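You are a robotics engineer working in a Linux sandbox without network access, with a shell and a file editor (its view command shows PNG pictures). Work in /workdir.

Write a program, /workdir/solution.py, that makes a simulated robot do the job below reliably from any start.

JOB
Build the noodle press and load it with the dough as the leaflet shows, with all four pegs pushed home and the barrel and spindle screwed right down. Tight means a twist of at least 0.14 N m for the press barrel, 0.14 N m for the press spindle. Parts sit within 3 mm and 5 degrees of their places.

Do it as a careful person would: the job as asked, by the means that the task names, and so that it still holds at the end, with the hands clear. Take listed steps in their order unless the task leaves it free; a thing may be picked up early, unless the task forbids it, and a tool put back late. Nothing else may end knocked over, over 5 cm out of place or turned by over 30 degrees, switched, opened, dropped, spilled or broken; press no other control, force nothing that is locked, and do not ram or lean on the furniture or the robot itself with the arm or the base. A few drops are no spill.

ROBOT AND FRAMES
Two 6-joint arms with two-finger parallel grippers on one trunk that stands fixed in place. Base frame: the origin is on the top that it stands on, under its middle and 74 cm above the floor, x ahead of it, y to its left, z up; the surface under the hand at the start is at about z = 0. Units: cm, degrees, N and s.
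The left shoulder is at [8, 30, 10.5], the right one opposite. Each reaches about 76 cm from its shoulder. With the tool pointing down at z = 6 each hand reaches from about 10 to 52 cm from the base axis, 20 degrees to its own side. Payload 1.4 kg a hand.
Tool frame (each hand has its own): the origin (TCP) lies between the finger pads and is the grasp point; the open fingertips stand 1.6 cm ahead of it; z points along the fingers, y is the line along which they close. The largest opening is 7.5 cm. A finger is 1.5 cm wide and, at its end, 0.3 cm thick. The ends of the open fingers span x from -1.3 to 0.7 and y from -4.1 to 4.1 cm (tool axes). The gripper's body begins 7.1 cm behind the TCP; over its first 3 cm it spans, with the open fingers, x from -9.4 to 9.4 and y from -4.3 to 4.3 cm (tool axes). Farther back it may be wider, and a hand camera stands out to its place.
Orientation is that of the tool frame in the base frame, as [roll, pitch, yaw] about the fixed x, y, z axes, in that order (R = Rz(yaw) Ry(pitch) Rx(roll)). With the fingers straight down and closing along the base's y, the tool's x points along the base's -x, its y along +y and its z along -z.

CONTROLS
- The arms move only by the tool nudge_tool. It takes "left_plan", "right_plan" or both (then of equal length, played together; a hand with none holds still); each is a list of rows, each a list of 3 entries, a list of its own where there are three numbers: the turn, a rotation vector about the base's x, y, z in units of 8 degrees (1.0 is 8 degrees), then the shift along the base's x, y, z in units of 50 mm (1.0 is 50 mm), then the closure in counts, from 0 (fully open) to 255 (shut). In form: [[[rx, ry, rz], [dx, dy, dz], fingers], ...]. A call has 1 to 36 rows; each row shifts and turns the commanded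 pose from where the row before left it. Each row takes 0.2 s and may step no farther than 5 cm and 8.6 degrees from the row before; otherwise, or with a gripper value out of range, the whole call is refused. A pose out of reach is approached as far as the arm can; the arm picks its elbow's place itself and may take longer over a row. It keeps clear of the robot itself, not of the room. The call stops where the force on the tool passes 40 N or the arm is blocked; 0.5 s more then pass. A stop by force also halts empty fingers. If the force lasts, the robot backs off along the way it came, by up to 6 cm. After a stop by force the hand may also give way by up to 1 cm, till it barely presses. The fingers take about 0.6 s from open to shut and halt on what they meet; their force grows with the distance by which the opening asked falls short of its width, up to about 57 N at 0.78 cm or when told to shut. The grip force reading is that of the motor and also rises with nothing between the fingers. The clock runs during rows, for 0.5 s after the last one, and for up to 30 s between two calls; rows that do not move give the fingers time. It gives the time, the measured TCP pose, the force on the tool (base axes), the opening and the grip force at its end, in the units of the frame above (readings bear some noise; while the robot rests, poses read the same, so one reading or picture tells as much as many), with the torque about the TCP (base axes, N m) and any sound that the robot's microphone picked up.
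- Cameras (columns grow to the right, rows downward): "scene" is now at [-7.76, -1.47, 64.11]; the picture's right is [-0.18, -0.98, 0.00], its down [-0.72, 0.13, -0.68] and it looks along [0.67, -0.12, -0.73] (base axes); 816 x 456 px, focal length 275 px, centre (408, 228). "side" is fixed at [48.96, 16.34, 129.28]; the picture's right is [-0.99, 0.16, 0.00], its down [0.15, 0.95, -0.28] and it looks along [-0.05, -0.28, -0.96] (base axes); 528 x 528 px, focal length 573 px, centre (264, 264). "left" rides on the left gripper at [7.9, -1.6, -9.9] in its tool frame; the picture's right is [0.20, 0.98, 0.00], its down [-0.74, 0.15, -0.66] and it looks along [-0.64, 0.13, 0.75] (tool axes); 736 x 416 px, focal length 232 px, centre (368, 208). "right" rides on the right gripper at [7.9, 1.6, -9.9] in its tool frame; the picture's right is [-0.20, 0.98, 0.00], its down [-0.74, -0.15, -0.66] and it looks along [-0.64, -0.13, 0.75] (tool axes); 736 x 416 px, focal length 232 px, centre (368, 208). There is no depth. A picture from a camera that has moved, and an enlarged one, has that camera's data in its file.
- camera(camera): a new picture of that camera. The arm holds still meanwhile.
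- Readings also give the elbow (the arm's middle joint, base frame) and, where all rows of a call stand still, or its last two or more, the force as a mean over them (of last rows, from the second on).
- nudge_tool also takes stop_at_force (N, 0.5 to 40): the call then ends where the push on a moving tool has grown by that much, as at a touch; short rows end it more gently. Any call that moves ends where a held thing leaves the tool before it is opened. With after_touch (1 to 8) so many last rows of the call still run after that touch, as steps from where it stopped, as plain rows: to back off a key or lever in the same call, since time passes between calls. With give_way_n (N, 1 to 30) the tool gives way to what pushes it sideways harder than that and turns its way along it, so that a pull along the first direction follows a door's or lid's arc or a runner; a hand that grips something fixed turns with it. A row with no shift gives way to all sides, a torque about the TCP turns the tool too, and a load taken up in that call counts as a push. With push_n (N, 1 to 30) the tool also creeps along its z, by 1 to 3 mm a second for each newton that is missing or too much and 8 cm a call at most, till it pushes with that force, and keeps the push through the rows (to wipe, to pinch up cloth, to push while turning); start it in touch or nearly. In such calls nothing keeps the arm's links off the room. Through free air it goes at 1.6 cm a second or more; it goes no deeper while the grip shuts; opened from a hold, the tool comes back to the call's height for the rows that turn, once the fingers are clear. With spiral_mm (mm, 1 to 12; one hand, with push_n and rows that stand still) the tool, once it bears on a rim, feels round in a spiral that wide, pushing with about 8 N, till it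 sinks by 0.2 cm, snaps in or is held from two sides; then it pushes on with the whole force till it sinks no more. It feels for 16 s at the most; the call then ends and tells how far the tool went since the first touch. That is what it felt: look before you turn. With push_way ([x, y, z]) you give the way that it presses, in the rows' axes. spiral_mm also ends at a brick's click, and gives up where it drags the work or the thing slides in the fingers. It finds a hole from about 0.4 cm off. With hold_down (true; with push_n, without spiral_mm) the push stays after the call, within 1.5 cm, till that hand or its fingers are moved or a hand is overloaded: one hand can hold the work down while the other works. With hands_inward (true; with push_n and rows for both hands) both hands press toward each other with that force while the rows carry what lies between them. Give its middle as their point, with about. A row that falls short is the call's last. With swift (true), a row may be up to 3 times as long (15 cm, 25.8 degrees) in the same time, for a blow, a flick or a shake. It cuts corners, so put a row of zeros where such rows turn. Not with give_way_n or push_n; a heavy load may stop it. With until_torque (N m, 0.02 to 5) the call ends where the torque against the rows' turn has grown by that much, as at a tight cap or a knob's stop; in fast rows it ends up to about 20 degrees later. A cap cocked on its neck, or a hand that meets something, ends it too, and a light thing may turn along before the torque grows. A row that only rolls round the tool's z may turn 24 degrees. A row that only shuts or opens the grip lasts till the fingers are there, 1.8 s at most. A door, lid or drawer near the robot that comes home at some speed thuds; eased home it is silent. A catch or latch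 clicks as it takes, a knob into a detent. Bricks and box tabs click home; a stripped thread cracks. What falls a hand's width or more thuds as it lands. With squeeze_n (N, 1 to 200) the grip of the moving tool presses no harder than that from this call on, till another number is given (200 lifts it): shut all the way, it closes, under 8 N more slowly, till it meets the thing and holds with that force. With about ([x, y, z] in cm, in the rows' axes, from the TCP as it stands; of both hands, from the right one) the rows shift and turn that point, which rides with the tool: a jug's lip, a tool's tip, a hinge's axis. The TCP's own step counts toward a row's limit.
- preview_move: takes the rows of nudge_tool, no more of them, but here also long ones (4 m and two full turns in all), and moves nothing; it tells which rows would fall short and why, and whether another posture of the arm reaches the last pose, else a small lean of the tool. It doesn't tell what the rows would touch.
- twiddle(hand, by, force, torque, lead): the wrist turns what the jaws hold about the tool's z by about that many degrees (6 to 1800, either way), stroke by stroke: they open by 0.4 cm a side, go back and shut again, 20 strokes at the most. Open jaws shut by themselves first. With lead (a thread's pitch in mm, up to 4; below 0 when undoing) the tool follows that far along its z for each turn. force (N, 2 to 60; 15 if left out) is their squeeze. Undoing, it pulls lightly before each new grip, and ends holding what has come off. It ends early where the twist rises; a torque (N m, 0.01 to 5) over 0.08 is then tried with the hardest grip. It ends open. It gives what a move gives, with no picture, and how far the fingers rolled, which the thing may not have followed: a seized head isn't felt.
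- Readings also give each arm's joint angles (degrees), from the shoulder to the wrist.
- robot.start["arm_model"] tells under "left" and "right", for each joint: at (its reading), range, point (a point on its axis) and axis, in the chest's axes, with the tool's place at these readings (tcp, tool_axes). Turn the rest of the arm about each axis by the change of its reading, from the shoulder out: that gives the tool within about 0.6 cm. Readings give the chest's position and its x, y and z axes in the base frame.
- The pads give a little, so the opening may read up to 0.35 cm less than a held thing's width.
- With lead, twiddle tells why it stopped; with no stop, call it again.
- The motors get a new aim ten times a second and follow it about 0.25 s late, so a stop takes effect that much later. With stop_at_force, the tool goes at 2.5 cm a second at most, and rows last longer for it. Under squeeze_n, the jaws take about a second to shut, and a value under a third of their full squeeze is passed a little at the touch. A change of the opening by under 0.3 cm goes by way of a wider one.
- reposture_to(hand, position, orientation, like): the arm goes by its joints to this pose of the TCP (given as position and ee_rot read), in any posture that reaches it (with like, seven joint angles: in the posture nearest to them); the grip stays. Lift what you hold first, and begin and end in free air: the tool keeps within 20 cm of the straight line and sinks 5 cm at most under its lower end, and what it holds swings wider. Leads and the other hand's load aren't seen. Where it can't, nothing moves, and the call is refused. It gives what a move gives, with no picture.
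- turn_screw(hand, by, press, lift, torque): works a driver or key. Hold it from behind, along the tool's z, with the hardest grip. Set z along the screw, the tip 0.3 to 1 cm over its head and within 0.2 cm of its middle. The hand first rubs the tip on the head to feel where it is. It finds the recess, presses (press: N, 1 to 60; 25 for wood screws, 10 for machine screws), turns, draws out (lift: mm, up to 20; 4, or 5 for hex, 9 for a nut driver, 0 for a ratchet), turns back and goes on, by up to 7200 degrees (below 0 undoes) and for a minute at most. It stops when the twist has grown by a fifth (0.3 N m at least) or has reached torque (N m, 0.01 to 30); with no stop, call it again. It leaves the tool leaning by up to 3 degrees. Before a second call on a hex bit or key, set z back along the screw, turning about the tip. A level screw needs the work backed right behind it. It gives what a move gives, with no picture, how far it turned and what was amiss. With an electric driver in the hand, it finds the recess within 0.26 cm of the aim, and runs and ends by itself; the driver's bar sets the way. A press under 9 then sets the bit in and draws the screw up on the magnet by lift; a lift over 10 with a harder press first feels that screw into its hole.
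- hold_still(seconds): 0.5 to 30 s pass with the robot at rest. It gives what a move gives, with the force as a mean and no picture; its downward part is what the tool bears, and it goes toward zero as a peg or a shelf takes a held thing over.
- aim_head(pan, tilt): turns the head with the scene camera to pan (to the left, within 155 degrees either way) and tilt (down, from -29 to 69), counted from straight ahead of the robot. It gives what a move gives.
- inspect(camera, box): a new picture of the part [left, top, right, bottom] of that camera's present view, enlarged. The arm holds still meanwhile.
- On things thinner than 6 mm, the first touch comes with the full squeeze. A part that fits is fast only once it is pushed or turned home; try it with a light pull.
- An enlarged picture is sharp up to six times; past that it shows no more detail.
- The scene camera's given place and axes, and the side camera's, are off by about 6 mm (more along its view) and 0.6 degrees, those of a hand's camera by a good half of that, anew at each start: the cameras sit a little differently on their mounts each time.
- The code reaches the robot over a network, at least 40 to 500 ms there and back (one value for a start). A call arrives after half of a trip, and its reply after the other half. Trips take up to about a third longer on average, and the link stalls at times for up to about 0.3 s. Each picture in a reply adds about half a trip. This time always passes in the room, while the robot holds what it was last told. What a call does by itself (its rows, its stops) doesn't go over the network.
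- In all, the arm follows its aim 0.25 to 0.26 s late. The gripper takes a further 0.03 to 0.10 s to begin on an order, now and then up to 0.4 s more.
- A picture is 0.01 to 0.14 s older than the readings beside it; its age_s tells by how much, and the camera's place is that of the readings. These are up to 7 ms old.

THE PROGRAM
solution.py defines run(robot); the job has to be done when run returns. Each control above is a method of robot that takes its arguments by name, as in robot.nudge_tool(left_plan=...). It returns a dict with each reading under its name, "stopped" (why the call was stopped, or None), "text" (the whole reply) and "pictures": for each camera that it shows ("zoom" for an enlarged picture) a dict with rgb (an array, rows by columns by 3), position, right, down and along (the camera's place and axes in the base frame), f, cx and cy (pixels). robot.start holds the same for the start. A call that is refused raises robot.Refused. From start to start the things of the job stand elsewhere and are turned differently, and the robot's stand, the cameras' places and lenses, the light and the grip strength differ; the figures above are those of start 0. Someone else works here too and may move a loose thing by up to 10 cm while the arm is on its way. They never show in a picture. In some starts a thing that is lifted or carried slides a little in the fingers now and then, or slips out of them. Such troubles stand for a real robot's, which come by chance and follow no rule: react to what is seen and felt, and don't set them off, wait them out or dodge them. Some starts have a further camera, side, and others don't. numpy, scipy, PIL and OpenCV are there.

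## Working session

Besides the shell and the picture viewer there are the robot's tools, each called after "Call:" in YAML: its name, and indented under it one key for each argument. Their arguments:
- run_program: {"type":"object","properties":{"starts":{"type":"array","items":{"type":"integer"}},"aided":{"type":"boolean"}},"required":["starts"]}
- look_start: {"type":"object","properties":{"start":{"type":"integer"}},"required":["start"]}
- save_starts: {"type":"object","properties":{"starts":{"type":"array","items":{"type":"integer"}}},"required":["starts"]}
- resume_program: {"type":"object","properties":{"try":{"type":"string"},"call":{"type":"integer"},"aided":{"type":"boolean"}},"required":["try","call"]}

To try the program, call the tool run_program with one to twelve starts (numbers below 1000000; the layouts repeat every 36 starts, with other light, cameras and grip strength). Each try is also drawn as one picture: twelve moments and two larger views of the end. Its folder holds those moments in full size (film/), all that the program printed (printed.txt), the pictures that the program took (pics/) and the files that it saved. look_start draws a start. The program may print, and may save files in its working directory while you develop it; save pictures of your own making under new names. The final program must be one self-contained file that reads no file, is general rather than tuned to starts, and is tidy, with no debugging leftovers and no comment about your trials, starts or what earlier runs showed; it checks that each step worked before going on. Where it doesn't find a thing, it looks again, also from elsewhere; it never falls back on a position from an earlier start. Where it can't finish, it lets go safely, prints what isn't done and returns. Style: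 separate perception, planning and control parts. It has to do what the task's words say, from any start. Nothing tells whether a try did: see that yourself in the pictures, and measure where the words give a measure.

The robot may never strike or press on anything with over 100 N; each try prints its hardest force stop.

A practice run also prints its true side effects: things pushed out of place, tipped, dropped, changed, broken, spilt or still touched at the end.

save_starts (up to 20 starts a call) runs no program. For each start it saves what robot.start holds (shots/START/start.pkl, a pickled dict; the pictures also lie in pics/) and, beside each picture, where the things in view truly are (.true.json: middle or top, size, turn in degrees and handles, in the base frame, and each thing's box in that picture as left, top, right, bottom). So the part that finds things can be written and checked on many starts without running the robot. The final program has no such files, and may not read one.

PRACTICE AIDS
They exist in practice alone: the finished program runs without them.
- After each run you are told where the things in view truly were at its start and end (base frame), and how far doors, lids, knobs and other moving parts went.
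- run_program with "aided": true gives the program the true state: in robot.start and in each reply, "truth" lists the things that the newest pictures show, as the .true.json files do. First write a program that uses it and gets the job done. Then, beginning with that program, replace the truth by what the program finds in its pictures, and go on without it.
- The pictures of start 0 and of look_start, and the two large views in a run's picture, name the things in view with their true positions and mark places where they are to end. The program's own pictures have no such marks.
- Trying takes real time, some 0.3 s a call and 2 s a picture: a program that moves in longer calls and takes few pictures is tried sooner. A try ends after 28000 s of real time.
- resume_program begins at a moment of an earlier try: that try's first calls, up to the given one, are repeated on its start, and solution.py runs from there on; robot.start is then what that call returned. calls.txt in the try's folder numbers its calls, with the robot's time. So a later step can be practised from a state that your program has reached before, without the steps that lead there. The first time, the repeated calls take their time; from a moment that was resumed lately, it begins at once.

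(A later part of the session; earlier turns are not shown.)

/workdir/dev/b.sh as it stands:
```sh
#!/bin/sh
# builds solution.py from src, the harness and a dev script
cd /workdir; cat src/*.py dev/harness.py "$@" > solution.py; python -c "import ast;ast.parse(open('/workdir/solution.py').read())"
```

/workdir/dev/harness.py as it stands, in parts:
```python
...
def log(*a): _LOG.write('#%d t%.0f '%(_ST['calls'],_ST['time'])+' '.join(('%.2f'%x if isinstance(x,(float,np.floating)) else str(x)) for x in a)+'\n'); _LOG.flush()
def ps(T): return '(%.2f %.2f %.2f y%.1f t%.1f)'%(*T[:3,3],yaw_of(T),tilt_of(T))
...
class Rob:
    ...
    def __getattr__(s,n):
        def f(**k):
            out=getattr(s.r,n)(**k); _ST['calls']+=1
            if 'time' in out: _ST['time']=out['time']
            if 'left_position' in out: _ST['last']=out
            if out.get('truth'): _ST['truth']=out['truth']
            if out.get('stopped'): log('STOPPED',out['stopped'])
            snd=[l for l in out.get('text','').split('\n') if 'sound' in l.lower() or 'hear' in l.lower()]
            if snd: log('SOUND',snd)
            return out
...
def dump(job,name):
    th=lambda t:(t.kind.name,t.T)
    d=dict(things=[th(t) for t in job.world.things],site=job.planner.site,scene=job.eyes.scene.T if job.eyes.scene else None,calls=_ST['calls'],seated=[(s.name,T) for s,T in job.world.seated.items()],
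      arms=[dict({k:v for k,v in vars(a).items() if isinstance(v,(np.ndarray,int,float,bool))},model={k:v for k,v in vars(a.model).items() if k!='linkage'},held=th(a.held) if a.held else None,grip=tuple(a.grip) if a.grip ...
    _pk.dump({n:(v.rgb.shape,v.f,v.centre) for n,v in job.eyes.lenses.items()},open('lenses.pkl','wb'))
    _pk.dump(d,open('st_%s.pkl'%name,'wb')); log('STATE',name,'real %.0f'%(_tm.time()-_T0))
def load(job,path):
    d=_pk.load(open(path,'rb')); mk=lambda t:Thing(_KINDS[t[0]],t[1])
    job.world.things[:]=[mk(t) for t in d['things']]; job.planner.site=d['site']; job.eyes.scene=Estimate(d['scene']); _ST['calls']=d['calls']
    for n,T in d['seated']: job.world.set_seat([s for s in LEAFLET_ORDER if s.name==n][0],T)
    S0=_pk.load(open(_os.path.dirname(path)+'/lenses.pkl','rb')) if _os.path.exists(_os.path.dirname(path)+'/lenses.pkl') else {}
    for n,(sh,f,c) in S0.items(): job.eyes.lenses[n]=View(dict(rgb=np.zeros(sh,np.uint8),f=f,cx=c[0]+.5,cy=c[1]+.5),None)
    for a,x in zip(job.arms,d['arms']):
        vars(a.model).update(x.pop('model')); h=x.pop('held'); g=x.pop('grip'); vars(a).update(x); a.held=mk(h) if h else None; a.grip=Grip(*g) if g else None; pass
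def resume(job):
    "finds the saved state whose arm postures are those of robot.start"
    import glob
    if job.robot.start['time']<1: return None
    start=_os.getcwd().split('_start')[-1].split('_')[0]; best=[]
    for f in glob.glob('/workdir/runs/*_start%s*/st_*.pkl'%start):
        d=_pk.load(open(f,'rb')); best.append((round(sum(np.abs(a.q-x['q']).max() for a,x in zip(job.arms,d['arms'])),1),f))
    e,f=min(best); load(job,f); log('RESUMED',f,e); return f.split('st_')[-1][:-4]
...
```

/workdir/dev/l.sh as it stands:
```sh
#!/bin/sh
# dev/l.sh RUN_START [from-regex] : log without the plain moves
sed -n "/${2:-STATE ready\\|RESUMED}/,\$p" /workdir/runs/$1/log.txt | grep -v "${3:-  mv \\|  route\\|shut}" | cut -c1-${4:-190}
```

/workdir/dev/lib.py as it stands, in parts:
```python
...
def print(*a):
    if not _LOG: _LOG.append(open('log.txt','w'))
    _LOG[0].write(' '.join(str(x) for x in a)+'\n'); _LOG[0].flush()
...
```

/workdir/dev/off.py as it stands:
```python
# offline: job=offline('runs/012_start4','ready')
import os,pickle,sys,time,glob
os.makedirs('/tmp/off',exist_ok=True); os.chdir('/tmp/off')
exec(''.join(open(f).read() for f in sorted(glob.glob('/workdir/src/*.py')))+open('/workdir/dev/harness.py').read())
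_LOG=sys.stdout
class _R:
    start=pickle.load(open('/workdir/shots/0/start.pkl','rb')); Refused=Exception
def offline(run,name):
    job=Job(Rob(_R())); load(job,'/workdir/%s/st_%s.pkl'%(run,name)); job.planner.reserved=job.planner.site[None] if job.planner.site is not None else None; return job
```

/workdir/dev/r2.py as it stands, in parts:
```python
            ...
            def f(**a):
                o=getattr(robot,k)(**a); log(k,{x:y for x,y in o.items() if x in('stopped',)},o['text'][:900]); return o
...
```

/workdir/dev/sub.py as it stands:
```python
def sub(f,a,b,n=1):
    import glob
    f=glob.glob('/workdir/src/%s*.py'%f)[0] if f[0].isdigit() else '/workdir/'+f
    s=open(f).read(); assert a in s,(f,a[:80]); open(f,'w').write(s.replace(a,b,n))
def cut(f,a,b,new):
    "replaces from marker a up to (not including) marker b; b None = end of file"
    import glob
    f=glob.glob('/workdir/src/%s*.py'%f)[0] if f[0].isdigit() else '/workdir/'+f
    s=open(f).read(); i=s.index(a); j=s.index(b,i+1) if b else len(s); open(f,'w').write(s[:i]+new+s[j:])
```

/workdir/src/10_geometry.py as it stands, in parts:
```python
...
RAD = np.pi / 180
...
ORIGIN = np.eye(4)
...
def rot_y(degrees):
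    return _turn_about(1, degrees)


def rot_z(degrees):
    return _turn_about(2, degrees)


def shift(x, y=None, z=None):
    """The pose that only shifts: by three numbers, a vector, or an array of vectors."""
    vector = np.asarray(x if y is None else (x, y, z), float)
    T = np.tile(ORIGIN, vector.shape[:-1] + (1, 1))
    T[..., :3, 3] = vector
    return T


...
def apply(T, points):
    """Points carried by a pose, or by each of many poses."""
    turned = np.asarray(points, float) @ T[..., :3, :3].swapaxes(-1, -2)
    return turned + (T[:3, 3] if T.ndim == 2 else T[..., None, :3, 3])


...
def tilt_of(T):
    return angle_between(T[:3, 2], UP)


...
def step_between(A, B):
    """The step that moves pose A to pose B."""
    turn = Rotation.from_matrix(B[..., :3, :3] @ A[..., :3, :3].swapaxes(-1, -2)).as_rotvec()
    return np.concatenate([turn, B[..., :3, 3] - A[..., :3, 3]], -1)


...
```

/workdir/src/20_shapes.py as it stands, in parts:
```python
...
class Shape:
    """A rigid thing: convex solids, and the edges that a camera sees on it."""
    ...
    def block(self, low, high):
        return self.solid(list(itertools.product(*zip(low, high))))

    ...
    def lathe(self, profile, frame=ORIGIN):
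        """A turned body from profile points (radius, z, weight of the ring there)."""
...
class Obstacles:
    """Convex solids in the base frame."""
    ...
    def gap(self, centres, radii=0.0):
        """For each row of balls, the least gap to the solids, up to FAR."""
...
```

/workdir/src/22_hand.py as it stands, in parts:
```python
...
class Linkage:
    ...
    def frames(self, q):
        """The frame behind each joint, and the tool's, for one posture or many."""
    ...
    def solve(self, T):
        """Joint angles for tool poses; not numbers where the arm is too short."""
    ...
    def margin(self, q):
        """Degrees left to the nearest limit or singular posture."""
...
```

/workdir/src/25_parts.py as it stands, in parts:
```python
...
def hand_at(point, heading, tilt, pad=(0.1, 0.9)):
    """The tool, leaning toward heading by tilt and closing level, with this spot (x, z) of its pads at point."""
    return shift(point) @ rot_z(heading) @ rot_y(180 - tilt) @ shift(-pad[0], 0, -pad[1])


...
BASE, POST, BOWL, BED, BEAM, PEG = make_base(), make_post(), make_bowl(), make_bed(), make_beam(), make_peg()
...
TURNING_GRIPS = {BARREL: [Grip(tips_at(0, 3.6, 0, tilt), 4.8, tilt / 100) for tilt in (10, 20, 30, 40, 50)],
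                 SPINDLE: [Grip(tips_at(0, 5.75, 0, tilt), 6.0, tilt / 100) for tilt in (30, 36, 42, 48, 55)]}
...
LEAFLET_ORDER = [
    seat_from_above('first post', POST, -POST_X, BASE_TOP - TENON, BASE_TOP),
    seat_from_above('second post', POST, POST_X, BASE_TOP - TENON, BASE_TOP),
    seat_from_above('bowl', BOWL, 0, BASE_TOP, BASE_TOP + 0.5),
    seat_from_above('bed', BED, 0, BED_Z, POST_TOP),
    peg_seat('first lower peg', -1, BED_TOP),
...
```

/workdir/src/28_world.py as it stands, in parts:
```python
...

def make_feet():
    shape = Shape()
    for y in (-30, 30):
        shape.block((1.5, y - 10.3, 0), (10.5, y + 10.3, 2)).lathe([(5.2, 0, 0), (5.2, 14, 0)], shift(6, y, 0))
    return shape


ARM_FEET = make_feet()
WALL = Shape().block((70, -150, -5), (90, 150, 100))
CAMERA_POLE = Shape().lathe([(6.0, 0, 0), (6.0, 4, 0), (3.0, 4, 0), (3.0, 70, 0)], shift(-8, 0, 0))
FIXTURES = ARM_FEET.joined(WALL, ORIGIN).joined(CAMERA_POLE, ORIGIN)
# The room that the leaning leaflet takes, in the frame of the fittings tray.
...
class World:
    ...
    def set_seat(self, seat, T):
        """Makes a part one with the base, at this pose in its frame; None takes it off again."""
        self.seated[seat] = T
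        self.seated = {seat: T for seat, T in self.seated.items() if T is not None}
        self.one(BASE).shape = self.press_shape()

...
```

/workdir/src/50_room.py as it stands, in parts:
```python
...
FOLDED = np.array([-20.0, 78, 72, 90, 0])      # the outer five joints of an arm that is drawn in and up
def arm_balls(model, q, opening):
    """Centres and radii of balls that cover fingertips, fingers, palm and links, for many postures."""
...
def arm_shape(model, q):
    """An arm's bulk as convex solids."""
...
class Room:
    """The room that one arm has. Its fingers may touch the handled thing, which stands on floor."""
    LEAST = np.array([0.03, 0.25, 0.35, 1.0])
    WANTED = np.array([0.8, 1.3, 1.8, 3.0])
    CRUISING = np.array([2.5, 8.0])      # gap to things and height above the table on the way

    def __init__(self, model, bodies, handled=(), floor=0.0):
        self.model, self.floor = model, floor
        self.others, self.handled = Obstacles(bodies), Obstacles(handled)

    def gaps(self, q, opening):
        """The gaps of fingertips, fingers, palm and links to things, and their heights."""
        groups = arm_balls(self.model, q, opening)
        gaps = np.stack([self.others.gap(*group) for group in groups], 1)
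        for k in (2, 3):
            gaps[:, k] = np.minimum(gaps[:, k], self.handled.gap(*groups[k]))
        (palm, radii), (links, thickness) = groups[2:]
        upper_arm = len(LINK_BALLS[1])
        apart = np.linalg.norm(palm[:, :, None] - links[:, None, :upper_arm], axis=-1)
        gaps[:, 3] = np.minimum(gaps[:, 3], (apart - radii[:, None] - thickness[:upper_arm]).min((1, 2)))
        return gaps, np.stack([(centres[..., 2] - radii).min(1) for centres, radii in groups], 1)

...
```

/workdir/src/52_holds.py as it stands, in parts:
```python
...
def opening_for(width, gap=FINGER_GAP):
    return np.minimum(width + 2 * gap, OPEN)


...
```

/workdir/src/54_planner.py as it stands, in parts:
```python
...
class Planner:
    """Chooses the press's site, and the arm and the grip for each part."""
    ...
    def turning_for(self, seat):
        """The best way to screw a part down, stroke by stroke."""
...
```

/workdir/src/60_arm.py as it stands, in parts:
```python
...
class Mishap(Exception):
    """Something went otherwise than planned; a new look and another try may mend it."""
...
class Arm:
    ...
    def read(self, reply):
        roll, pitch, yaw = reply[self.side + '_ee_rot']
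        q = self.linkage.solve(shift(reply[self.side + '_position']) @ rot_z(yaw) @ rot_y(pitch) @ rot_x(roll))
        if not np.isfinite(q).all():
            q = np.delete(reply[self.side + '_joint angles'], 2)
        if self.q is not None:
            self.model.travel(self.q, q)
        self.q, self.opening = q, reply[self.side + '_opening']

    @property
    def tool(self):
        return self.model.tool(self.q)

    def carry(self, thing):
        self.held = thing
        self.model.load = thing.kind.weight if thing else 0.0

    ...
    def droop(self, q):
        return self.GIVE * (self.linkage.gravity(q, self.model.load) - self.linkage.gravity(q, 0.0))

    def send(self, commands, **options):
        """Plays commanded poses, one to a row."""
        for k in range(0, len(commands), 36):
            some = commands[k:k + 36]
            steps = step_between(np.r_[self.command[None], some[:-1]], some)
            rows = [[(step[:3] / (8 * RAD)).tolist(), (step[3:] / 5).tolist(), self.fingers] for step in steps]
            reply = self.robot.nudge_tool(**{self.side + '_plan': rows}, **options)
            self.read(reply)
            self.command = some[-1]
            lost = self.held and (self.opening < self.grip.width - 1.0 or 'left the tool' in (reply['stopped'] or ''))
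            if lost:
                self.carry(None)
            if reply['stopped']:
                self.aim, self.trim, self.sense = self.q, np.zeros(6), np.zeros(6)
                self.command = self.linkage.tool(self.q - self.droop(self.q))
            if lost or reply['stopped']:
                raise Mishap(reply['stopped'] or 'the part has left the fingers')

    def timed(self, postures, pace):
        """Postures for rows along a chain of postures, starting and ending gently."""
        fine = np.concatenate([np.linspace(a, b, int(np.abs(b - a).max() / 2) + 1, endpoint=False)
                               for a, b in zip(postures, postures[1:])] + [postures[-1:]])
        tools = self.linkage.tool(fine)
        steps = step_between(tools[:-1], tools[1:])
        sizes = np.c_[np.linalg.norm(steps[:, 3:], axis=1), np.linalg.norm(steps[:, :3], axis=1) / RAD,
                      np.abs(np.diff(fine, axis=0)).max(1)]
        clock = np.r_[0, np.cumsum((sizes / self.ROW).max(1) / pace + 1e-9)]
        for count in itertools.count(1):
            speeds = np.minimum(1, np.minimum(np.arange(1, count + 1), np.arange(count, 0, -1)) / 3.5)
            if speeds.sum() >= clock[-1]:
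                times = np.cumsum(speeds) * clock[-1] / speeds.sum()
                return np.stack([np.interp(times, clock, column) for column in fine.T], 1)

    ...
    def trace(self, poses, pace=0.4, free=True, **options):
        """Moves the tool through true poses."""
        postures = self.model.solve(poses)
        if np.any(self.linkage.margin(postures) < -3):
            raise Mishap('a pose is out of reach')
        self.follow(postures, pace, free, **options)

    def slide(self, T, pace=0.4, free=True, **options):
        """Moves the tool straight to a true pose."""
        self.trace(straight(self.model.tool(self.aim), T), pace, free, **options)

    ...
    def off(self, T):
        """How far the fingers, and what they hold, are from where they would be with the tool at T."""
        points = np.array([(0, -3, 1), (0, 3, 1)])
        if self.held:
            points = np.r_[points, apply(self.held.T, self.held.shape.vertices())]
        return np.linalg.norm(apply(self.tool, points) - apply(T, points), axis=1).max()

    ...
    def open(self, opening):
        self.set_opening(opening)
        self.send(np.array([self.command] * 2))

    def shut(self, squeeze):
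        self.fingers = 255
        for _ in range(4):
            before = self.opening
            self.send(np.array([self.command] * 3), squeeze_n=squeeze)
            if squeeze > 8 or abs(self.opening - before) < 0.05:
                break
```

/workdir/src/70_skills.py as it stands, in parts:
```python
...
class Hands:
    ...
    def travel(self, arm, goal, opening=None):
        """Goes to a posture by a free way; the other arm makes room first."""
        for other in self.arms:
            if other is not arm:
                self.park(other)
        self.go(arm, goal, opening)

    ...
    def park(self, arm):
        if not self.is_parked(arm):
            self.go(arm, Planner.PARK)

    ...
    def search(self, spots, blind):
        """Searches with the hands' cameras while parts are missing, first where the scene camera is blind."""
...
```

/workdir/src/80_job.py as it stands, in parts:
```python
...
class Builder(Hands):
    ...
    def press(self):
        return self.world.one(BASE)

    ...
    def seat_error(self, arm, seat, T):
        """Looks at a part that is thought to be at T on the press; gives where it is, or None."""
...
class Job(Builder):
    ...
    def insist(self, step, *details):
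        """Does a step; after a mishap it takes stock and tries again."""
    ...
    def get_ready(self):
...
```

```bash
cd /workdir; export OMP_NUM_THREADS=1; cat > /tmp/e.py <<'E'
exec(open('/workdir/dev/sub.py').read())
cut('28',"CAMERA_POLE =","FIXTURES =","""CAMERA_POLE = Shape().lathe([(6.2, 0, 0), (6.2, 10, 0), (4.0, 14, 0)])
CAMERA_POLE.lathe([(3.3, 0, 0), (3.3, 65, 0)], shift(0.5, 0, 10) @ rot_y(-11))
""")
cut('60',"            lost = self.held and","    def timed","""            stopped = reply['stopped'] or ('the arm fell short of a pose' if 'out of reach' in reply['text'] else '')
            lost = self.held and (self.opening < self.grip.width - 1.0 or 'left the tool' in stopped)
            if lost:
                self.carry(None)
            if stopped:
                self.aim, self.trim, self.sense = self.q, np.zeros(6), np.zeros(6)
                self.command = self.linkage.tool(self.q - self.droop(self.q))
            if lost or stopped:
                raise Mishap(stopped or 'the part has left the fingers')

""")
sub('60',"        self.q, self.opening = q, reply[self.side + '_opening']\n","""        self.q, self.opening = q, reply[self.side + '_opening']
        self.torque = np.array(reply[self.side + '_wrist_torque'])
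""")
sub('dev/harness.py',"if snd: log('SOUND',snd)","snd+=[l for l in out.get('text','').split('\\n') if l and not l.startswith(('left_','right_','time','chest','head','left joints allow','right joints allow','{'))]\n            if snd and n=='nudge_tool': log('TEXT',snd)")
E
python /tmp/e.py; cat > dev/r1.py <<'E'
LAST=8; Job.TRIES=2
def screw(job,seat,N=24,sq=8):
    tu=job.planner.turning_for(seat); arm=tu.arm; log('TURN',arm.side,tu.cost,180-tilt_of(tu.grip.pose),tu.heading,tu.span)
    op=opening_for(tu.grip.width,0.6)
    def tools(a,b):
        P=job.press.T@shift(job.world.seated[seat][:3,3]); return P@rot_z(np.linspace(a,b,10))@tu.grip.pose
    mid=tu.heading-tu.span/2
    T=tools(mid,mid)[0]; back=shift(-4.5*T[:3,2])@T
    job.travel(arm,arm.model.solve(back),op)
    job.world.set_seat(seat,job.seat_error(arm,seat,job.world.seated[seat])[1])
    arm.slide(tools(mid,mid)[0]); arm.trace(tools(mid,tu.heading),0.6)
    for k in range(N):
        m0=arm.torque; arm.shut(sq); m1=arm.torque; w=arm.opening
        arm.trace(tools(tu.heading,tu.heading-tu.span),0.5,False); m2=arm.torque
        arm.open(op); m3=arm.torque
        log('STROKE',k,w,m0,m1,m2,m3)
        if k%4==3:
            T=job.seat_error(arm,seat,job.world.seated[seat])[1]; job.world.set_seat(seat,T); log('HEIGHT',ps(T))
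        arm.trace(tools(tu.heading-tu.span,tu.heading),0.8)
def run(robot):
    job=Job(Rob(robot))
    try:
        at=resume(job)
        if not at:
            job.get_ready(); dump(job,'ready'); at='ready'
        if at=='ready':
            job.insist(job.place_base); dump(job,'base')
        job.planner.reserved=job.planner.site[None]
        for k,seat in enumerate(LEAFLET_ORDER[:LAST]):
            if seat not in job.world.seated:
                job.insist(job.fit_part,seat); dump(job,'s%02d'%k); at='s%02d'%k
            if at=='s%02d'%k:
                if seat.kind is PEG: log('HOME',job.insist(job.push_home,seat)); dump(job,'t%02d'%k)
                if seat.kind in TURNING_GRIPS: screw(job,seat); dump(job,'t%02d'%k)
    except Exception: log(_tb.format_exc()); print(_tb.format_exc()[-200:])
E
dev/b.sh dev/r1.py
```

```text
(no output)
```

Call:
resume_program:
  try: "017_start4"
  call: 438

```text
start 4: the program ran to its end; ended at 925 s after 29 calls; force stops 0; side effects: none; picture: runs/019_start4/film.png
truly, at the start (base frame, cm): press base middle [53.3, 17.3, 1.6], turned -162.0 degrees; press post middle [48.8, 48.6, 13.3], turned -92.0 degrees; press post middle [48.6, 39.6, 13.3], turned -92.0 degrees; steel bowl middle [24.0, 1.1, 2.2], turned -81.0 degrees; press bed middle [26.7, 20.9, 1.3], turned 180.0 degrees; noodle die middle [8.6, -7.6, 0.8], turned 124.0 degrees; rice dough middle [29.4, -43.2, 1.4], turned -40.0 degrees; press plunger middle [41.4, -40.4, 2.4], turned -23.0 degrees; press beam middle [25.3, 45.3, 1.5], turned 81.0 degrees; press peg middle [25.6, -22.6, 1.4], turned 88.0 degrees; press peg middle [25.1, -29.7, 1.4], turned -65.0 degrees; press peg middle [23.7, -16.9, 1.4], turned 31.0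 degrees; press peg middle [5.2, -16.1, 0.9], turned -92.0 degrees; press barrel middle [30.7, -22.5, 3.6], turned -90.0 degrees; press spindle middle [41.7, -27.1, 4.4], turned -136.0 degrees; fittings tray middle [32.2, -22.5, 1.6], turned -90.0 degrees
truly, at the end (base frame, cm): press base middle [37.4, 5.3, 1.6], turned -85.0 degrees; press post middle [38.0, -2.7, 13.4], turned -86.0 degrees; press post middle [36.6, 13.3, 13.4], turned 95.0 degrees; steel bowl middle [37.3, 5.3, 5.0], turned -49.0 degrees; press bed middle [37.3, 5.3, 10.1], turned -85.0 degrees; noodle die middle [8.6, -7.6, 0.8], turned 124.0 degrees; rice dough middle [29.4, -43.2, 1.4], turned -40.0 degrees; press plunger middle [41.4, -40.4, 2.4], turned -23.0 degrees; press beam middle [25.3, 45.3, 1.5], turned 81.0 degrees; press peg middle [25.6, -22.6, 1.4], turned 88.0 degrees; press peg middle [38.1, -2.7, 11.5], turned 94.0 degrees; press peg middle [26.2, -30.8, 1.4], turned -39.0 degrees; press peg middle [5.2, -16.1, 0.9], turned -92.0 degrees; press barrel middle [30.7, -22.5, 3.6], turned -90.0 degrees; press spindle middle [41.7, -27.1, 4.4], turned -136.0 degrees; fittings tray middle [32.2, -22.5, 1.6], turned -90.0 degrees
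part,seat); dump(job,'s%02d'%k); at='s%02d'%k
    ~~~~~~~~~~^^^^^^^^^^^^^^^^^^^
  File "solution.py", line 2643, in insist
    raise Stuck(str(trouble))
<run_path>.Stuck: the arm fell short of a pose
```

```bash
cd /workdir; dev/l.sh 019_start4 RESUMED | head -90
```

```text
#438 t862 RESUMED /workdir/runs/017_start4/st_t04.pkl 0.30
#438 t862  PLAN right peg (24.33 -17.59 0.49 y31.7 t0.0) cost 5.8 grip 1 tool tilt 0 head 32 put (27.00 -31.50 0.50 y-40.0 t0.0) cpu 1.5
#441 t868   LOOK k0441 right True q mera=0.81 sure=0.85 tool [-0.05 0.01 -0.06 | -0.1 -0.2 0.2] peg[-0.02 -0.01 -0.01 | -0.1 -0.1 -0.2]  cpu 0.2
#447 t882   LOOK k0447 right True q held=0.81 mera=0.71 tool [-0.02 -0.00 -0.08 | -0.2 0.2 -0.1]  held [-0.09 -0.00 0.07 | 0.0 -0.6 -0.0] cpu 0.1
#452 t891  PLAN left peg (27.00 -31.50 0.50 y-40.0 t0.0) cost 3.1 grip 5 tool tilt 47 head -40 put None cpu 0.1
#456 t902   LOOK k0456 left True q mera=0.77 sure=0.81 tool [0.02 -0.12 -0.12 | -0.1 0.1 -0.2] peg[-0.08 0.10 -0.01 | 0.1 -0.1 2.1]  cpu 0.2
#457 t904 TEXT ["left hand out of reach, approached as far as the arm can: row 1 (row 1: the arm would meet the robot's body; short by 0.4 cm and 0.0 degrees)"]
#457 t904 MISHAP Mishap the arm fell short of a pose send < follow < trace < slide < settle < pick < make < take_for < fit_part < insist
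#466 t913   REVIEW missing [] cpu 0.3
#466 t913   FOUND [] cpu 0.0
#466 t913  PLAN left peg (26.92 -31.40 0.49 y-37.9 t0.1) cost 5.4 grip 5 tool tilt 47 head -38 put None cpu 1.4
#467 t925 TEXT ["left hand out of reach, approached as far as the arm can: row 26 (row 26: the arm would meet the robot's body; short by 0.6 cm and 0.0 degrees)"]
#467 t925 MISHAP Mishap the arm fell short of a pose send < follow < go < travel < approach < pick < make < take_for < fit_part < insist
#467 t925 Traceback (most recent call last):
  File "solution.py", line 2796, in run
    job.insist(job.fit_part,seat); dump(job,'s%02d'%k); at='s%02d'%k
    ~~~~~~~~~~^^^^^^^^^^^^^^^^^^^
  File "solution.py", line 2643, in insist
    raise Stuck(str(trouble))
<run_path>.Stuck: the arm fell short of a pose
```

```bash
cd /workdir; grep -n "mv" runs/019_start4/log.txt | tail -8 | cut -c1-170; cat > /tmp/a.py <<'E'
exec(open('/workdir/dev/off.py').read())
job=offline('runs/017_start4','t04')
L,R=job.arms
for T in [hand_at((24.6,-29.5,2.5),-38,47,(0,0)), shift(6.71,-11.08,5.44)@hand_at((0,0,0),-91.2,46.5,(0,0))]:
    q=L.model.solve(T); print(q)
    for name,sh in (('pole',CAMERA_POLE),('feet',ARM_FEET),('other',arm_shape(R.model,Planner.PARK))):
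        Obstacles.FAR=30
        o=Obstacles([(sh,ORIGIN)])
        print(name,[float(o.gap(*g)[0].round(1)) for g in arm_balls(L.model,q[None],3.3)])
    print([f[:3,3] for f in L.model.frames(q)], apply(T,L.model.mount[:3,3]))
E
python /tmp/a.py
```

```text
13:#448 t884    mv r free (25.62 -30.44 3.21 y140.1 t178.6) miss [-0.16 0.03 -0.14 | 0.3 0.5 0.1] F [0.3, -0.3, 0.8] M [0.0, 0.0, -0.02] op 1.48 
14:#449 t886    mv r CONT (25.77 -30.48 2.48 y140.1 t179.2) miss [-0.01 -0.01 0.05 | 0.1 -0.1 0.1] F [0.2, 1.4, 3.3] M [-0.07, -0.07, 0.02] op 1.48 
15:#450 t887    mv r CONT (25.77 -30.48 2.48 y140.1 t179.2) miss [-0.01 -0.01 0.05 | 0.1 -0.1 0.1] F [-0.4, 0.5, 2.4] M [-0.04, -0.06, -0.01] op 1.48 
16:#452 t891    mv r free (25.87 -30.59 7.09 y140.2 t179.3) miss [0.04 -0.07 0.03 | 0.1 -0.3 0.2] F [1.4, 0.6, 0.2] M [-0.01, -0.04, 0.03] op 3.38 
18:#453 t895    mv r free (28.81 -43.50 34.35 y150.8 t130.2) miss [-0.07 -0.01 -0.16 | -0.4 0.2 0.1] F [1.8, -0.5, -0.5] M [-0.03, -0.03, 0.0] op 3.38 
20:#454 t902    mv l free (22.84 -27.73 5.68 y140.6 t132.8) miss [0.12 0.18 0.28 | -0.4 0.0 0.3] F [0.2, 1.2, 0.6] M [-0.01, 0.01, -0.04] op 3.31 
24:#458 t906    mv l free (23.02 -28.16 10.02 y140.5 t132.5) miss [0.14 -0.05 0.12 | -0.3 -0.3 0.1] F [-0.4, 1.5, -0.7] M [0.03, 0.01, 0.02] op 3.31 
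26:#459 t913    mv l free (28.84 42.42 34.29 y-151.5 t130.1) miss [0.01 -0.11 -0.22 | -0.1 -0.0 0.3] F [0.0, -0.8, 0.4] M [0.01, -0.05, 0.05] op 3.31 
[ 79.2   58.46  47.75  33.88 119.72  32.48]
pole [30.0, 26.0, 17.0, 5.0]
feet [10.0, 6.0, 0.0, 3.0]
other [19.0, 15.0, 7.0, 4.0]
[array([ 6.52, 29.51, 10.36]), array([ 6.92, 27.55, 10.37]), array([11.34,  5.37, 24.  ]), array([ 16.4 , -19.31,  22.8 ]), array([ 17.38, -23.86,  17.05]), array([ 17.38, -23.86,  17.05]), array([ 24.6, -29.5,   2.5])] [ 13.57 -23.26   3.31]
[ 89.92   3.58 127.32   1.91  89.87   0.93]
pole [4.0, 0.0, -1.0, 1.0]
feet [7.0, 7.0, 10.0, 5.0]
other [16.0, 12.0, 13.0, 13.0]
[array([ 6.52, 29.51, 10.36]), array([ 6.55, 27.51, 10.36]), array([ 6.33, 25.74, 36.7 ]), array([ 6.77,  3.31, 25.17]), array([ 6.9 , -2.06, 20.07]), array([ 6.9 , -2.06, 20.07]), array([  6.71, -11.08,   5.44])] [5.1  1.49 6.36]
```

View /workdir/runs/019_start4/film/11_925s.png

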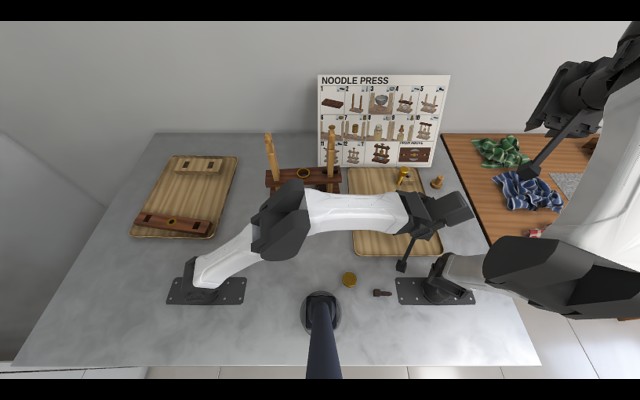

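```bash
cd /workdir; export OMP_NUM_THREADS=1; cat > dev/r2.py <<'E'
def run(robot):
    job=Job(Rob(robot)); resume(job); L,R=job.arms
    job.park(R); job.park(L)
    rnd=np.random.default_rng(1); out=[]
    def rows(P):
        st=step_between(P[:-1],P[1:]); return [[(s[:3]/(8*RAD)).tolist(),(s[3:]/5).tolist(),0] for s in st]
    Obstacles.FAR=12
    obs=[Obstacles([(sh,ORIGIN)]) for sh in (CAMERA_POLE,ARM_FEET,arm_shape(R.model,Planner.PARK))]
    n=0
    while n<260:
        T=hand_at((rnd.uniform(-2,32),rnd.uniform(-40,45),rnd.uniform(2,8) if rnd.random()<.7 else rnd.uniform(2,30)),rnd.uniform(-180,180),rnd.uniform(0,50))
        q=L.linkage.solve(T)
        if not L.linkage.margin(q)>4: continue
        g=min(o.gap(*b)[0] for o in obs for b in arm_balls(L.model,q[None],7.5))
        if not -1.5<g<6: continue
        q1=np.r_[q[0]*0.6,FOLDED]
        qs=np.r_[np.linspace(L.q,q1,8)[1:],np.linspace(q1,q,20)[1:]]
        gs=np.min([o.gap(*b) for o in obs for b in arm_balls(L.model,qs,7.5)],0)
        if gs[:-1].min()<gs[-1]-.2: continue
        n+=1
        try: t=robot.preview_move(left_plan=rows(np.r_[L.command[None],L.linkage.tool(qs)]))['text']
        except robot.Refused as e: t='REF '+str(e)
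        out.append((qs,t))
        if n<6: log(t)
    _pk.dump(out,open('probe.pkl','wb'))
E
dev/b.sh dev/r2.py
```

```text
(no output)
```

Call:
resume_program:
  try: "017_start4"
  call: 438

```text
start 4: the program ran to its end; ended at 959 s after 261 calls; force stops 0; side effects: none; picture: runs/020_start4/film.png
truly, at the start (base frame, cm): press base middle [53.3, 17.3, 1.6], turned -162.0 degrees; press post middle [48.8, 48.6, 13.3], turned -92.0 degrees; press post middle [48.6, 39.6, 13.3], turned -92.0 degrees; steel bowl middle [24.0, 1.1, 2.2], turned -81.0 degrees; press bed middle [26.7, 20.9, 1.3], turned 180.0 degrees; noodle die middle [8.6, -7.6, 0.8], turned 124.0 degrees; rice dough middle [29.4, -43.2, 1.4], turned -40.0 degrees; press plunger middle [41.4, -40.4, 2.4], turned -23.0 degrees; press beam middle [25.3, 45.3, 1.5], turned 81.0 degrees; press peg middle [25.6, -22.6, 1.4], turned 88.0 degrees; press peg middle [25.1, -29.7, 1.4], turned -65.0 degrees; press peg middle [23.7, -16.9, 1.4], turned 31.0 degrees; press peg middle [5.2, -16.1, 0.9], turned -92.0 degrees; press barrel middle [30.7, -22.5, 3.6], turned -90.0 degrees; press spindle middle [41.7, -27.1, 4.4], turned -136.0 degrees; fittings tray middle [32.2, -22.5, 1.6], turned -90.0 degrees
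truly, at the end (base frame, cm): press base middle [37.4, 5.3, 1.6], turned -85.0 degrees; press post middle [38.0, -2.7, 13.4], turned -86.0 degrees; press post middle [36.6, 13.3, 13.4], turned 95.0 degrees; steel bowl middle [37.3, 5.3, 5.0], turned -49.0 degrees; press bed middle [37.3, 5.3, 10.1], turned -85.0 degrees; noodle die middle [8.6, -7.6, 0.8], turned 124.0 degrees; rice dough middle [29.4, -43.2, 1.4], turned -40.0 degrees; press plunger middle [41.4, -40.4, 2.4], turned -23.0 degrees; press beam middle [25.3, 45.3, 1.5], turned 81.0 degrees; press peg middle [25.6, -22.6, 1.4], turned 88.0 degrees; press peg middle [38.1, -2.7, 11.5], turned 94.0 degrees; press peg middle [23.7, -16.9, 1.4], turned 31.0 degrees; press peg middle [5.2, -16.1, 0.9], turned -92.0 degrees; press barrel middle [30.7, -22.5, 3.6], turned -90.0 degrees; press spindle middle [41.7, -27.1, 4.4], turned -136.0 degrees; frame tray middle [37.7, 44.4, 1.4], turned -92.0 degrees
```

```bash
cd /workdir; cut -c1-600 runs/020_start4/log.txt | head -30
```

```text
#438 t862 RESUMED /workdir/runs/017_start4/st_t04.pkl 0.30
#438 t862    route 3 cpu 0.1
#439 t867    mv r free (28.96 -43.66 34.41 y150.5 t129.9) miss [0.09 -0.16 -0.13 | -0.1 -0.3 0.4] F [1.2, 0.9, 0.7] M [-0.01, -0.02, -0.02] op 7.49 
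#439 t867 every row is in reach
#439 t867 every row is in reach
#439 t867 every row is in reach
#439 t867 every row is in reach
#439 t867 every row is in reach
```

```bash
cd /workdir; export OMP_NUM_THREADS=1; cat > /tmp/a.py <<'E'
exec(open('/workdir/dev/off.py').read())
import re
job=offline('runs/017_start4','t04'); L,R=job.arms
out=pickle.load(open('/workdir/runs/020_start4/probe.pkl','rb'))
Obstacles.FAR=20
def col(y): return Shape().lathe([(5.2, 0, 0), (5.2, 14, 0)], shift(6, y, 0))
def pl(y): return Shape().block((1.5, y - 10.3, 0), (10.5, y + 10.3, 2))
names=['pole','ownC','ownP','othC','othP','othA']
obs=[Obstacles([(sh,ORIGIN)]) for sh in (CAMERA_POLE,col(30),pl(30),col(-30),pl(-30),arm_shape(R.model,Planner.PARK))]
ok=[]
def desc(q):
    B=arm_balls(L.model,q[None],7.5); G=np.array([[o.gap(*b)[0] for b in B] for o in obs]); return G
for qs,t in out:
    m=re.search(r'row (\d+): ([^;]*); short by ([\d.]+)',t)
    if not m:
        if 'every' not in t: print(t[:200])
        ok.append(desc(qs[-1]))
    else:
        k=int(m.group(1))-1; G0=desc(qs[k-1]); G=desc(qs[k]); i=np.unravel_index(G.argmin(),G.shape)
        T=L.model.tool(qs[k])
        print(k,m.group(2)[14:],m.group(3),names[i[0]],i[1],'%.1f -> %.1f'%(G0[i],G[i]),G.min(1),'tcp',T[:3,3],'cam',apply(T,L.model.mount[:3,3]))
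ok=np.array(ok); print(len(ok)); print(ok.min(0))
E
python /tmp/a.py
```

```text
24 meet the robot's body 1.5 ownC 2 0.0 -> 0.0 [ 2  0  5 20 20 20] tcp [ 7.11 12.91  7.63] cam [ 7.44 23.6  14.47]
24 meet the robot's body 1.6 ownC 2 0.0 -> 0.0 [ 1  0  5 20 20 20] tcp [-0.63 12.89  5.67] cam [ 1.08 24.16 11.26]
23 meet the robot's body 0.8 ownC 2 2.0 -> 0.0 [ 6  0  8 20 20 20] tcp [11.18 13.62 11.72] cam [ 8.27 25.16 16.17]
25 meet the robot's body 2.4 othC 1 0.0 -> -1.0 [ 6  3 11 -1  1  3] tcp [ 10.27 -21.52   4.62] cam [ 21.23 -15.52   6.9 ]
23 meet the robot's body 1.7 ownC 2 1.0 -> 0.0 [20  0  8 20 20 20] tcp [24.85 24.99  6.48] cam [13.74 28.07 11.82]
25 meet the robot's body 0.9 ownC 1 0.0 -> 0.0 [11  0  2 20 20 20] tcp [15.88 35.39  4.94] cam [24.1  30.17 13.09]
24 meet the robot's body 1.4 othC 1 2.0 -> 1.0 [ 9  2 13  1  1  4] tcp [ 13.39 -23.77   5.53] cam [ 20.57 -13.49   7.55]
23 meet the robot's body 0.7 ownP 0 3.0 -> 1.0 [ 4  2  1 20 20 20] tcp [ 9.3  16.2   5.53] cam [-0.91 12.02 11.82]
23 meet the robot's body 1.1 ownC 2 3.0 -> 2.0 [ 9  2  6 20 20 20] tcp [15.61 39.68  9.96] cam [ 8.87 31.59 17.06]
22 meet the robot's body 0.8 ownC 3 1.0 -> 0.0 [17  0  7 20 20 20] tcp [28.07 30.75  9.83] cam [15.44 31.95 10.55]
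22 meet the robot's body 0.9 ownC 2 1.0 -> 0.0 [10  0  7 20 20 20] tcp [21.82 43.01  8.64] cam [13.55 34.   12.09]
22 meet the robot's body 0.5 ownC 2 3.0 -> 2.0 [17  2  7 20 20 20] tcp [18.51 34.08  9.14] cam [ 8.72 32.88 17.15]
25 meet the robot's body 1.6 othC 1 1.0 -> 0.0 [ 5  2 14  0  1  1] tcp [  8.57 -18.62   4.98] cam [15.18 -8.9   9.78]
25 meet the robot's body 0.4 ownC 2 0.0 -> 0.0 [ 8  0  0 20 20 20] tcp [ 8.97 42.67  3.52] cam [ 0.87 34.59  9.05]
25 meet the robot's body 1.6 ownC 2 2.0 -> 1.0 [ 9  1  5 20 20 20] tcp [17.97 12.67  5.17] cam [ 9.05 21.05  8.56]
25 meet the robot's body 1.7 ownC 0 1.0 -> 0.0 [11  0  4 20 20 20] tcp [13.87 32.81  8.21] cam [12.6  24.72 17.91]
25 meet the robot's body 1.3 ownC 1 2.0 -> 1.0 [ 7  1  3 20 20 20] tcp [ 7.15 17.36  6.67] cam [-0.79 14.62 16.2 ]
24 meet the robot's body 1.1 ownC 2 0.0 -> 0.0 [17  0  3 20 20 20] tcp [ 0.84 43.74  5.59] cam [ 4.74 35.74 14.66]
22 meet the robot's body 0.5 ownC 2 2.0 -> 1.0 [ 3  1  8 20 20 20] tcp [10.39  8.39 10.69] cam [ 7.87 20.74 12.32]
25 meet the robot's body 1.3 pole 3 0.0 -> 0.0 [ 0  0  1 20 20 20] tcp [ 6.13 15.75  4.85] cam [ 9.56 23.43 14.37]
24 meet the robot's body 1.3 ownC 2 0.0 -> 0.0 [ 9  0  7 20 20 20] tcp [20.86 39.8   8.62] cam [ 9.27 35.99 12.15]
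25 meet the robot's body 1.4 ownC 2 2.0 -> 1.0 [10  1  4 20 20 20] tcp [19.08 12.31  4.99] cam [11.24 21.99  7.52]
24 meet the robot's body 1.2 othC 1 1.0 -> 0.0 [ 7  2 14  0  2  3] tcp [ 12.59 -21.2    5.94] cam [14.27 -9.55 10.71]
25 meet the robot's body 0.5 ownC 1 0.0 -> -1.0 [10 -1  3 20 20 20] tcp [ 1.41 39.49  7.07] cam [12.84 43.23 11.15]
24 meet the robot's body 0.5 ownP 0 2.0 -> 1.0 [ 5  2  1 20 20 20] tcp [ 6.58 14.72  5.08] cam [15.74 23.27  7.17]
25 meet the robot's body 0.5 ownC 1 1.0 -> 0.0 [11  0  0 20 20 20] tcp [13.57 39.58  3.89] cam [20.03 35.07 13.86]
234
[[-1 -1 -1  0]
 [ 1  0  0  1]
 [ 0  2  2 10]
 [ 2  0  0  2]
 [ 0  2  4 12]
 [ 9  2  2 -1]]
```

```bash
cd /workdir; export OMP_NUM_THREADS=1; sed -i 's/Obstacles.FAR=20/Obstacles.FAR=20./' /tmp/a.py; python /tmp/a.py | cut -c1-110
```

```text
24 meet the robot's body 1.5 ownC 2 0.6 -> -0.5 [ 2.85 -0.49  5.53 20.   20.   20.  ] tcp [ 7.11 12.91  7.63] 
24 meet the robot's body 1.6 ownC 2 0.6 -> -0.2 [ 1.36 -0.23  5.27 20.   20.   20.  ] tcp [-0.63 12.89  5.67] 
23 meet the robot's body 0.8 ownC 2 2.2 -> 1.0 [ 6.71  1.    8.02 20.   20.   20.  ] tcp [11.18 13.62 11.72] c
25 meet the robot's body 2.4 othC 1 1.0 -> -1.2 [ 6.96  3.77 11.61 -1.16  1.05  3.97] tcp [ 10.27 -21.52   4.6
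23 meet the robot's body 1.7 ownC 2 1.1 -> 0.3 [20.    0.26  8.73 20.   20.   20.  ] tcp [24.85 24.99  6.48] c
25 meet the robot's body 0.9 ownC 1 0.6 -> -0.5 [11.75 -0.52  2.04 20.   20.   20.  ] tcp [15.88 35.39  4.94] 
24 meet the robot's body 1.4 othC 1 2.8 -> 1.3 [ 9.01  2.42 13.21  1.32  1.91  4.26] tcp [ 13.39 -23.77   5.53
23 meet the robot's body 0.7 ownP 0 3.3 -> 1.9 [ 4.9   2.86  1.87 20.   20.   20.  ] tcp [ 9.3  16.2   5.53] c
23 meet the robot's body 1.1 ownC 2 3.1 -> 2.1 [ 9.73  2.12  6.21 20.   20.   20.  ] tcp [15.61 39.68  9.96] c
22 meet the robot's body 0.8 ownC 3 1.2 -> 1.0 [17.58  0.95  7.05 20.   20.   20.  ] tcp [28.07 30.75  9.83] c
22 meet the robot's body 0.9 ownC 2 1.3 -> 0.6 [10.49  0.6   7.54 20.   20.   20.  ] tcp [21.82 43.01  8.64] c
22 meet the robot's body 0.5 ownC 2 3.3 -> 2.3 [17.16  2.29  7.15 20.   20.   20.  ] tcp [18.51 34.08  9.14] c
25 meet the robot's body 1.6 othC 1 1.5 -> -0.5 [ 5.89  2.4  14.4  -0.53  1.29  1.63] tcp [  8.57 -18.62   4.9
25 meet the robot's body 0.4 ownC 2 0.7 -> 0.6 [ 8.03  0.63  0.73 20.   20.   20.  ] tcp [ 8.97 42.67  3.52] c
25 meet the robot's body 1.6 ownC 2 2.1 -> 1.5 [ 9.45  1.48  5.3  20.   20.   20.  ] tcp [17.97 12.67  5.17] c
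25 meet the robot's body 1.7 ownC 1 0.7 -> -0.5 [11.12 -0.48  4.52 20.   20.   20.  ] tcp [13.87 32.81  8.21] 
25 meet the robot's body 1.3 ownC 1 2.1 -> 1.3 [ 7.17  1.32  3.09 20.   20.   20.  ] tcp [ 7.15 17.36  6.67] c
24 meet the robot's body 1.1 ownC 2 0.8 -> -0.1 [17.42 -0.13  3.91 20.   20.   20.  ] tcp [ 0.84 43.74  5.59] 
22 meet the robot's body 0.5 ownC 3 1.5 -> 1.2 [ 3.12  1.23  8.9  20.   20.   20.  ] tcp [10.39  8.39 10.69] c
25 meet the robot's body 1.3 pole 3 0.2 -> -0.4 [-0.35  0.68  1.36 20.   20.   20.  ] tcp [ 6.13 15.75  4.85] 
24 meet the robot's body 1.3 ownC 2 -0.0 -> -0.4 [ 9.04 -0.41  7.97 20.   20.   20.  ] tcp [20.86 39.8   8.62]
25 meet the robot's body 1.4 ownC 2 2.4 -> 1.7 [10.41  1.68  4.18 20.   20.   20.  ] tcp [19.08 12.31  4.99] c
24 meet the robot's body 1.2 othC 1 1.6 -> -0.0 [ 7.07  2.02 14.02 -0.04  2.26  3.31] tcp [ 12.59 -21.2    5.9
25 meet the robot's body 0.5 ownC 1 -0.4 -> -1.2 [10.03 -1.17  3.29 20.   20.   20.  ] tcp [ 1.41 39.49  7.07]
24 meet the robot's body 0.5 ownP 0 2.9 -> 1.9 [ 5.79  2.42  1.95 20.   20.   20.  ] tcp [ 6.58 14.72  5.08] c
25 meet the robot's body 0.5 ownP 0 1.5 -> 0.3 [11.08  0.8   0.27 20.   20.   20.  ] tcp [13.57 39.58  3.89] c
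234
[[-1.92 -1.98 -1.63  0.31]
 [ 1.79  0.26 -0.23  1.15]
 [ 0.72  2.88  2.17 10.97]
 [ 2.57 -0.    0.09  2.87]
 [ 0.39  2.74  4.81 12.15]
 [ 9.11  2.46  2.67 -1.73]]
```

```bash
cd /workdir; export OMP_NUM_THREADS=1; cat > /tmp/e.py <<'E'
exec(open('/workdir/dev/sub.py').read())
cut('28',"def make_feet():","WALL =",'''def make_feet(margin):
    shape = Shape()
    for y in (-30, 30):
        shape.block((1.5, y - 10.3, 0), (10.5, y + 10.3, 2 + margin))
        shape.lathe([(5.2 + margin, 0, 0), (5.2 + margin, 14 + margin, 0)], shift(6, y, 0))
    return shape


ARM_FEET = make_feet(0.0)
''')
sub('50',"""      # gap to things and height above the table on the way
""","""      # gap to things and height above the table on the way
    FORBIDDEN = Obstacles([(make_feet(2.2), ORIGIN)])      # the robot keeps its hands out of this
""")
sub('50',"""        for k in (2, 3):
""","""        for k in (0, 1, 2):
            gaps[:, k] = np.minimum(gaps[:, k], self.FORBIDDEN.gap(*groups[k]))
        for k in (2, 3):
""")
E
python /tmp/e.py; dev/b.sh dev/r1.py
```

```text
(no output)
```

Call:
resume_program:
  try: "017_start4"
  call: 438

```text
start 4: the program ran to its end; ended at 910 s after 22 calls; force stops 0; side effects: none; picture: runs/021_start4/film.png
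truly, at the start (base frame, cm): press base middle [53.3, 17.3, 1.6], turned -162.0 degrees; press post middle [48.8, 48.6, 13.3], turned -92.0 degrees; press post middle [48.6, 39.6, 13.3], turned -92.0 degrees; steel bowl middle [24.0, 1.1, 2.2], turned -81.0 degrees; press bed middle [26.7, 20.9, 1.3], turned 180.0 degrees; noodle die middle [8.6, -7.6, 0.8], turned 124.0 degrees; rice dough middle [29.4, -43.2, 1.4], turned -40.0 degrees; press plunger middle [41.4, -40.4, 2.4], turned -23.0 degrees; press beam middle [25.3, 45.3, 1.5], turned 81.0 degrees; press peg middle [25.6, -22.6, 1.4], turned 88.0 degrees; press peg middle [25.1, -29.7, 1.4], turned -65.0 degrees; press peg middle [23.7, -16.9, 1.4], turned 31.0 degrees; press peg middle [5.2, -16.1, 0.9], turned -92.0 degrees; press barrel middle [30.7, -22.5, 3.6], turned -90.0 degrees; press spindle middle [41.7, -27.1, 4.4], turned -136.0 degrees; fittings tray middle [32.2, -22.5, 1.6], turned -90.0 degrees
truly, at the end (base frame, cm): press base middle [37.4, 5.3, 1.6], turned -85.0 degrees; press post middle [38.0, -2.7, 13.4], turned -86.0 degrees; press post middle [36.6, 13.3, 13.4], turned 95.0 degrees; steel bowl middle [37.3, 5.3, 5.0], turned -49.0 degrees; press bed middle [37.3, 5.3, 10.1], turned -85.0 degrees; noodle die middle [8.6, -7.6, 0.8], turned 124.0 degrees; rice dough middle [29.4, -43.2, 1.4], turned -40.0 degrees; press plunger middle [41.4, -40.4, 2.4], turned -23.0 degrees; press beam middle [25.3, 45.3, 1.5], turned 81.0 degrees; press peg middle [25.6, -22.6, 1.4], turned 88.0 degrees; press peg middle [38.1, -2.7, 11.5], turned 94.0 degrees; press peg middle [26.3, -30.7, 1.4], turned -40.0 degrees; press peg middle [5.2, -16.1, 0.9], turned -92.0 degrees; press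 barrel middle [30.7, -22.5, 3.6], turned -90.0 degrees; press spindle middle [41.7, -27.1, 4.4], turned -136.0 degrees; fittings tray middle [32.2, -22.5, 1.6], turned -90.0 degrees
part,seat); dump(job,'s%02d'%k); at='s%02d'%k
    ~~~~~~~~~~^^^^^^^^^^^^^^^^^^^
  File "solution.py", line 2647, in insist
    raise Stuck(str(trouble))
<run_path>.Stuck: the arm fell short of a pose
```

```bash
cd /workdir; dev/l.sh 021_start4 RESUMED | head -90
```

```text
#438 t862 RESUMED /workdir/runs/017_start4/st_t04.pkl 0.30
#438 t862  PLAN right peg (24.33 -17.59 0.49 y31.7 t0.0) cost 6.0 grip 1 tool tilt 0 head 32 put (27.00 -31.50 0.50 y-40.0 t0.0) cpu 1.6
#441 t868   LOOK k0441 right True q mera=0.81 sure=0.85 tool [-0.06 -0.01 -0.07 | -0.1 -0.1 0.2] peg[-0.02 -0.01 -0.01 | -0.1 -0.1 -0.2]  cpu 0.2
#447 t882   LOOK k0447 right True q held=0.80 mera=0.72 tool [-0.04 -0.03 -0.06 | -0.4 0.2 -0.2]  held [-0.09 -0.00 0.04 | 0.0 -0.8 0.0] cpu 0.1
#453 t894  PLAN left peg (27.00 -31.50 0.50 y-40.0 t0.0) cost 3.4 grip 5 tool tilt 47 head -40 put None cpu 0.1
#457 t905   LOOK k0457 left True q mera=0.76 sure=0.81 tool [0.02 -0.14 -0.12 | -0.0 0.1 -0.2] peg[0.10 0.04 -0.05 | 0.1 0.0 0.3]  cpu 0.2
#459 t909 TEXT ["left hand out of reach, approached as far as the arm can: row 1 (row 1: the arm would meet the robot's body; short by 0.4 cm and 1.0 degrees)"]
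#459 t909 MISHAP Mishap the arm fell short of a pose send < shake_loose < settle < pick < make < take_for < fit_part < insist
#460 t910 TEXT ["left hand out of reach, approached as far as the arm can: row 1 (row 1: the arm would meet the robot's body; short by 0.5 cm and 0.0 degrees)"]
#460 t910 MISHAP Mishap the arm fell short of a pose send < follow < trace < slide < take_stock < insist
#460 t910 Traceback (most recent call last):
  File "solution.py", line 2800, in run
    job.insist(job.fit_part,seat); dump(job,'s%02d'%k); at='s%02d'%k
    ~~~~~~~~~~^^^^^^^^^^^^^^^^^^^
  File "solution.py", line 2647, in insist
    raise Stuck(str(trouble))
<run_path>.Stuck: the arm fell short of a pose
```

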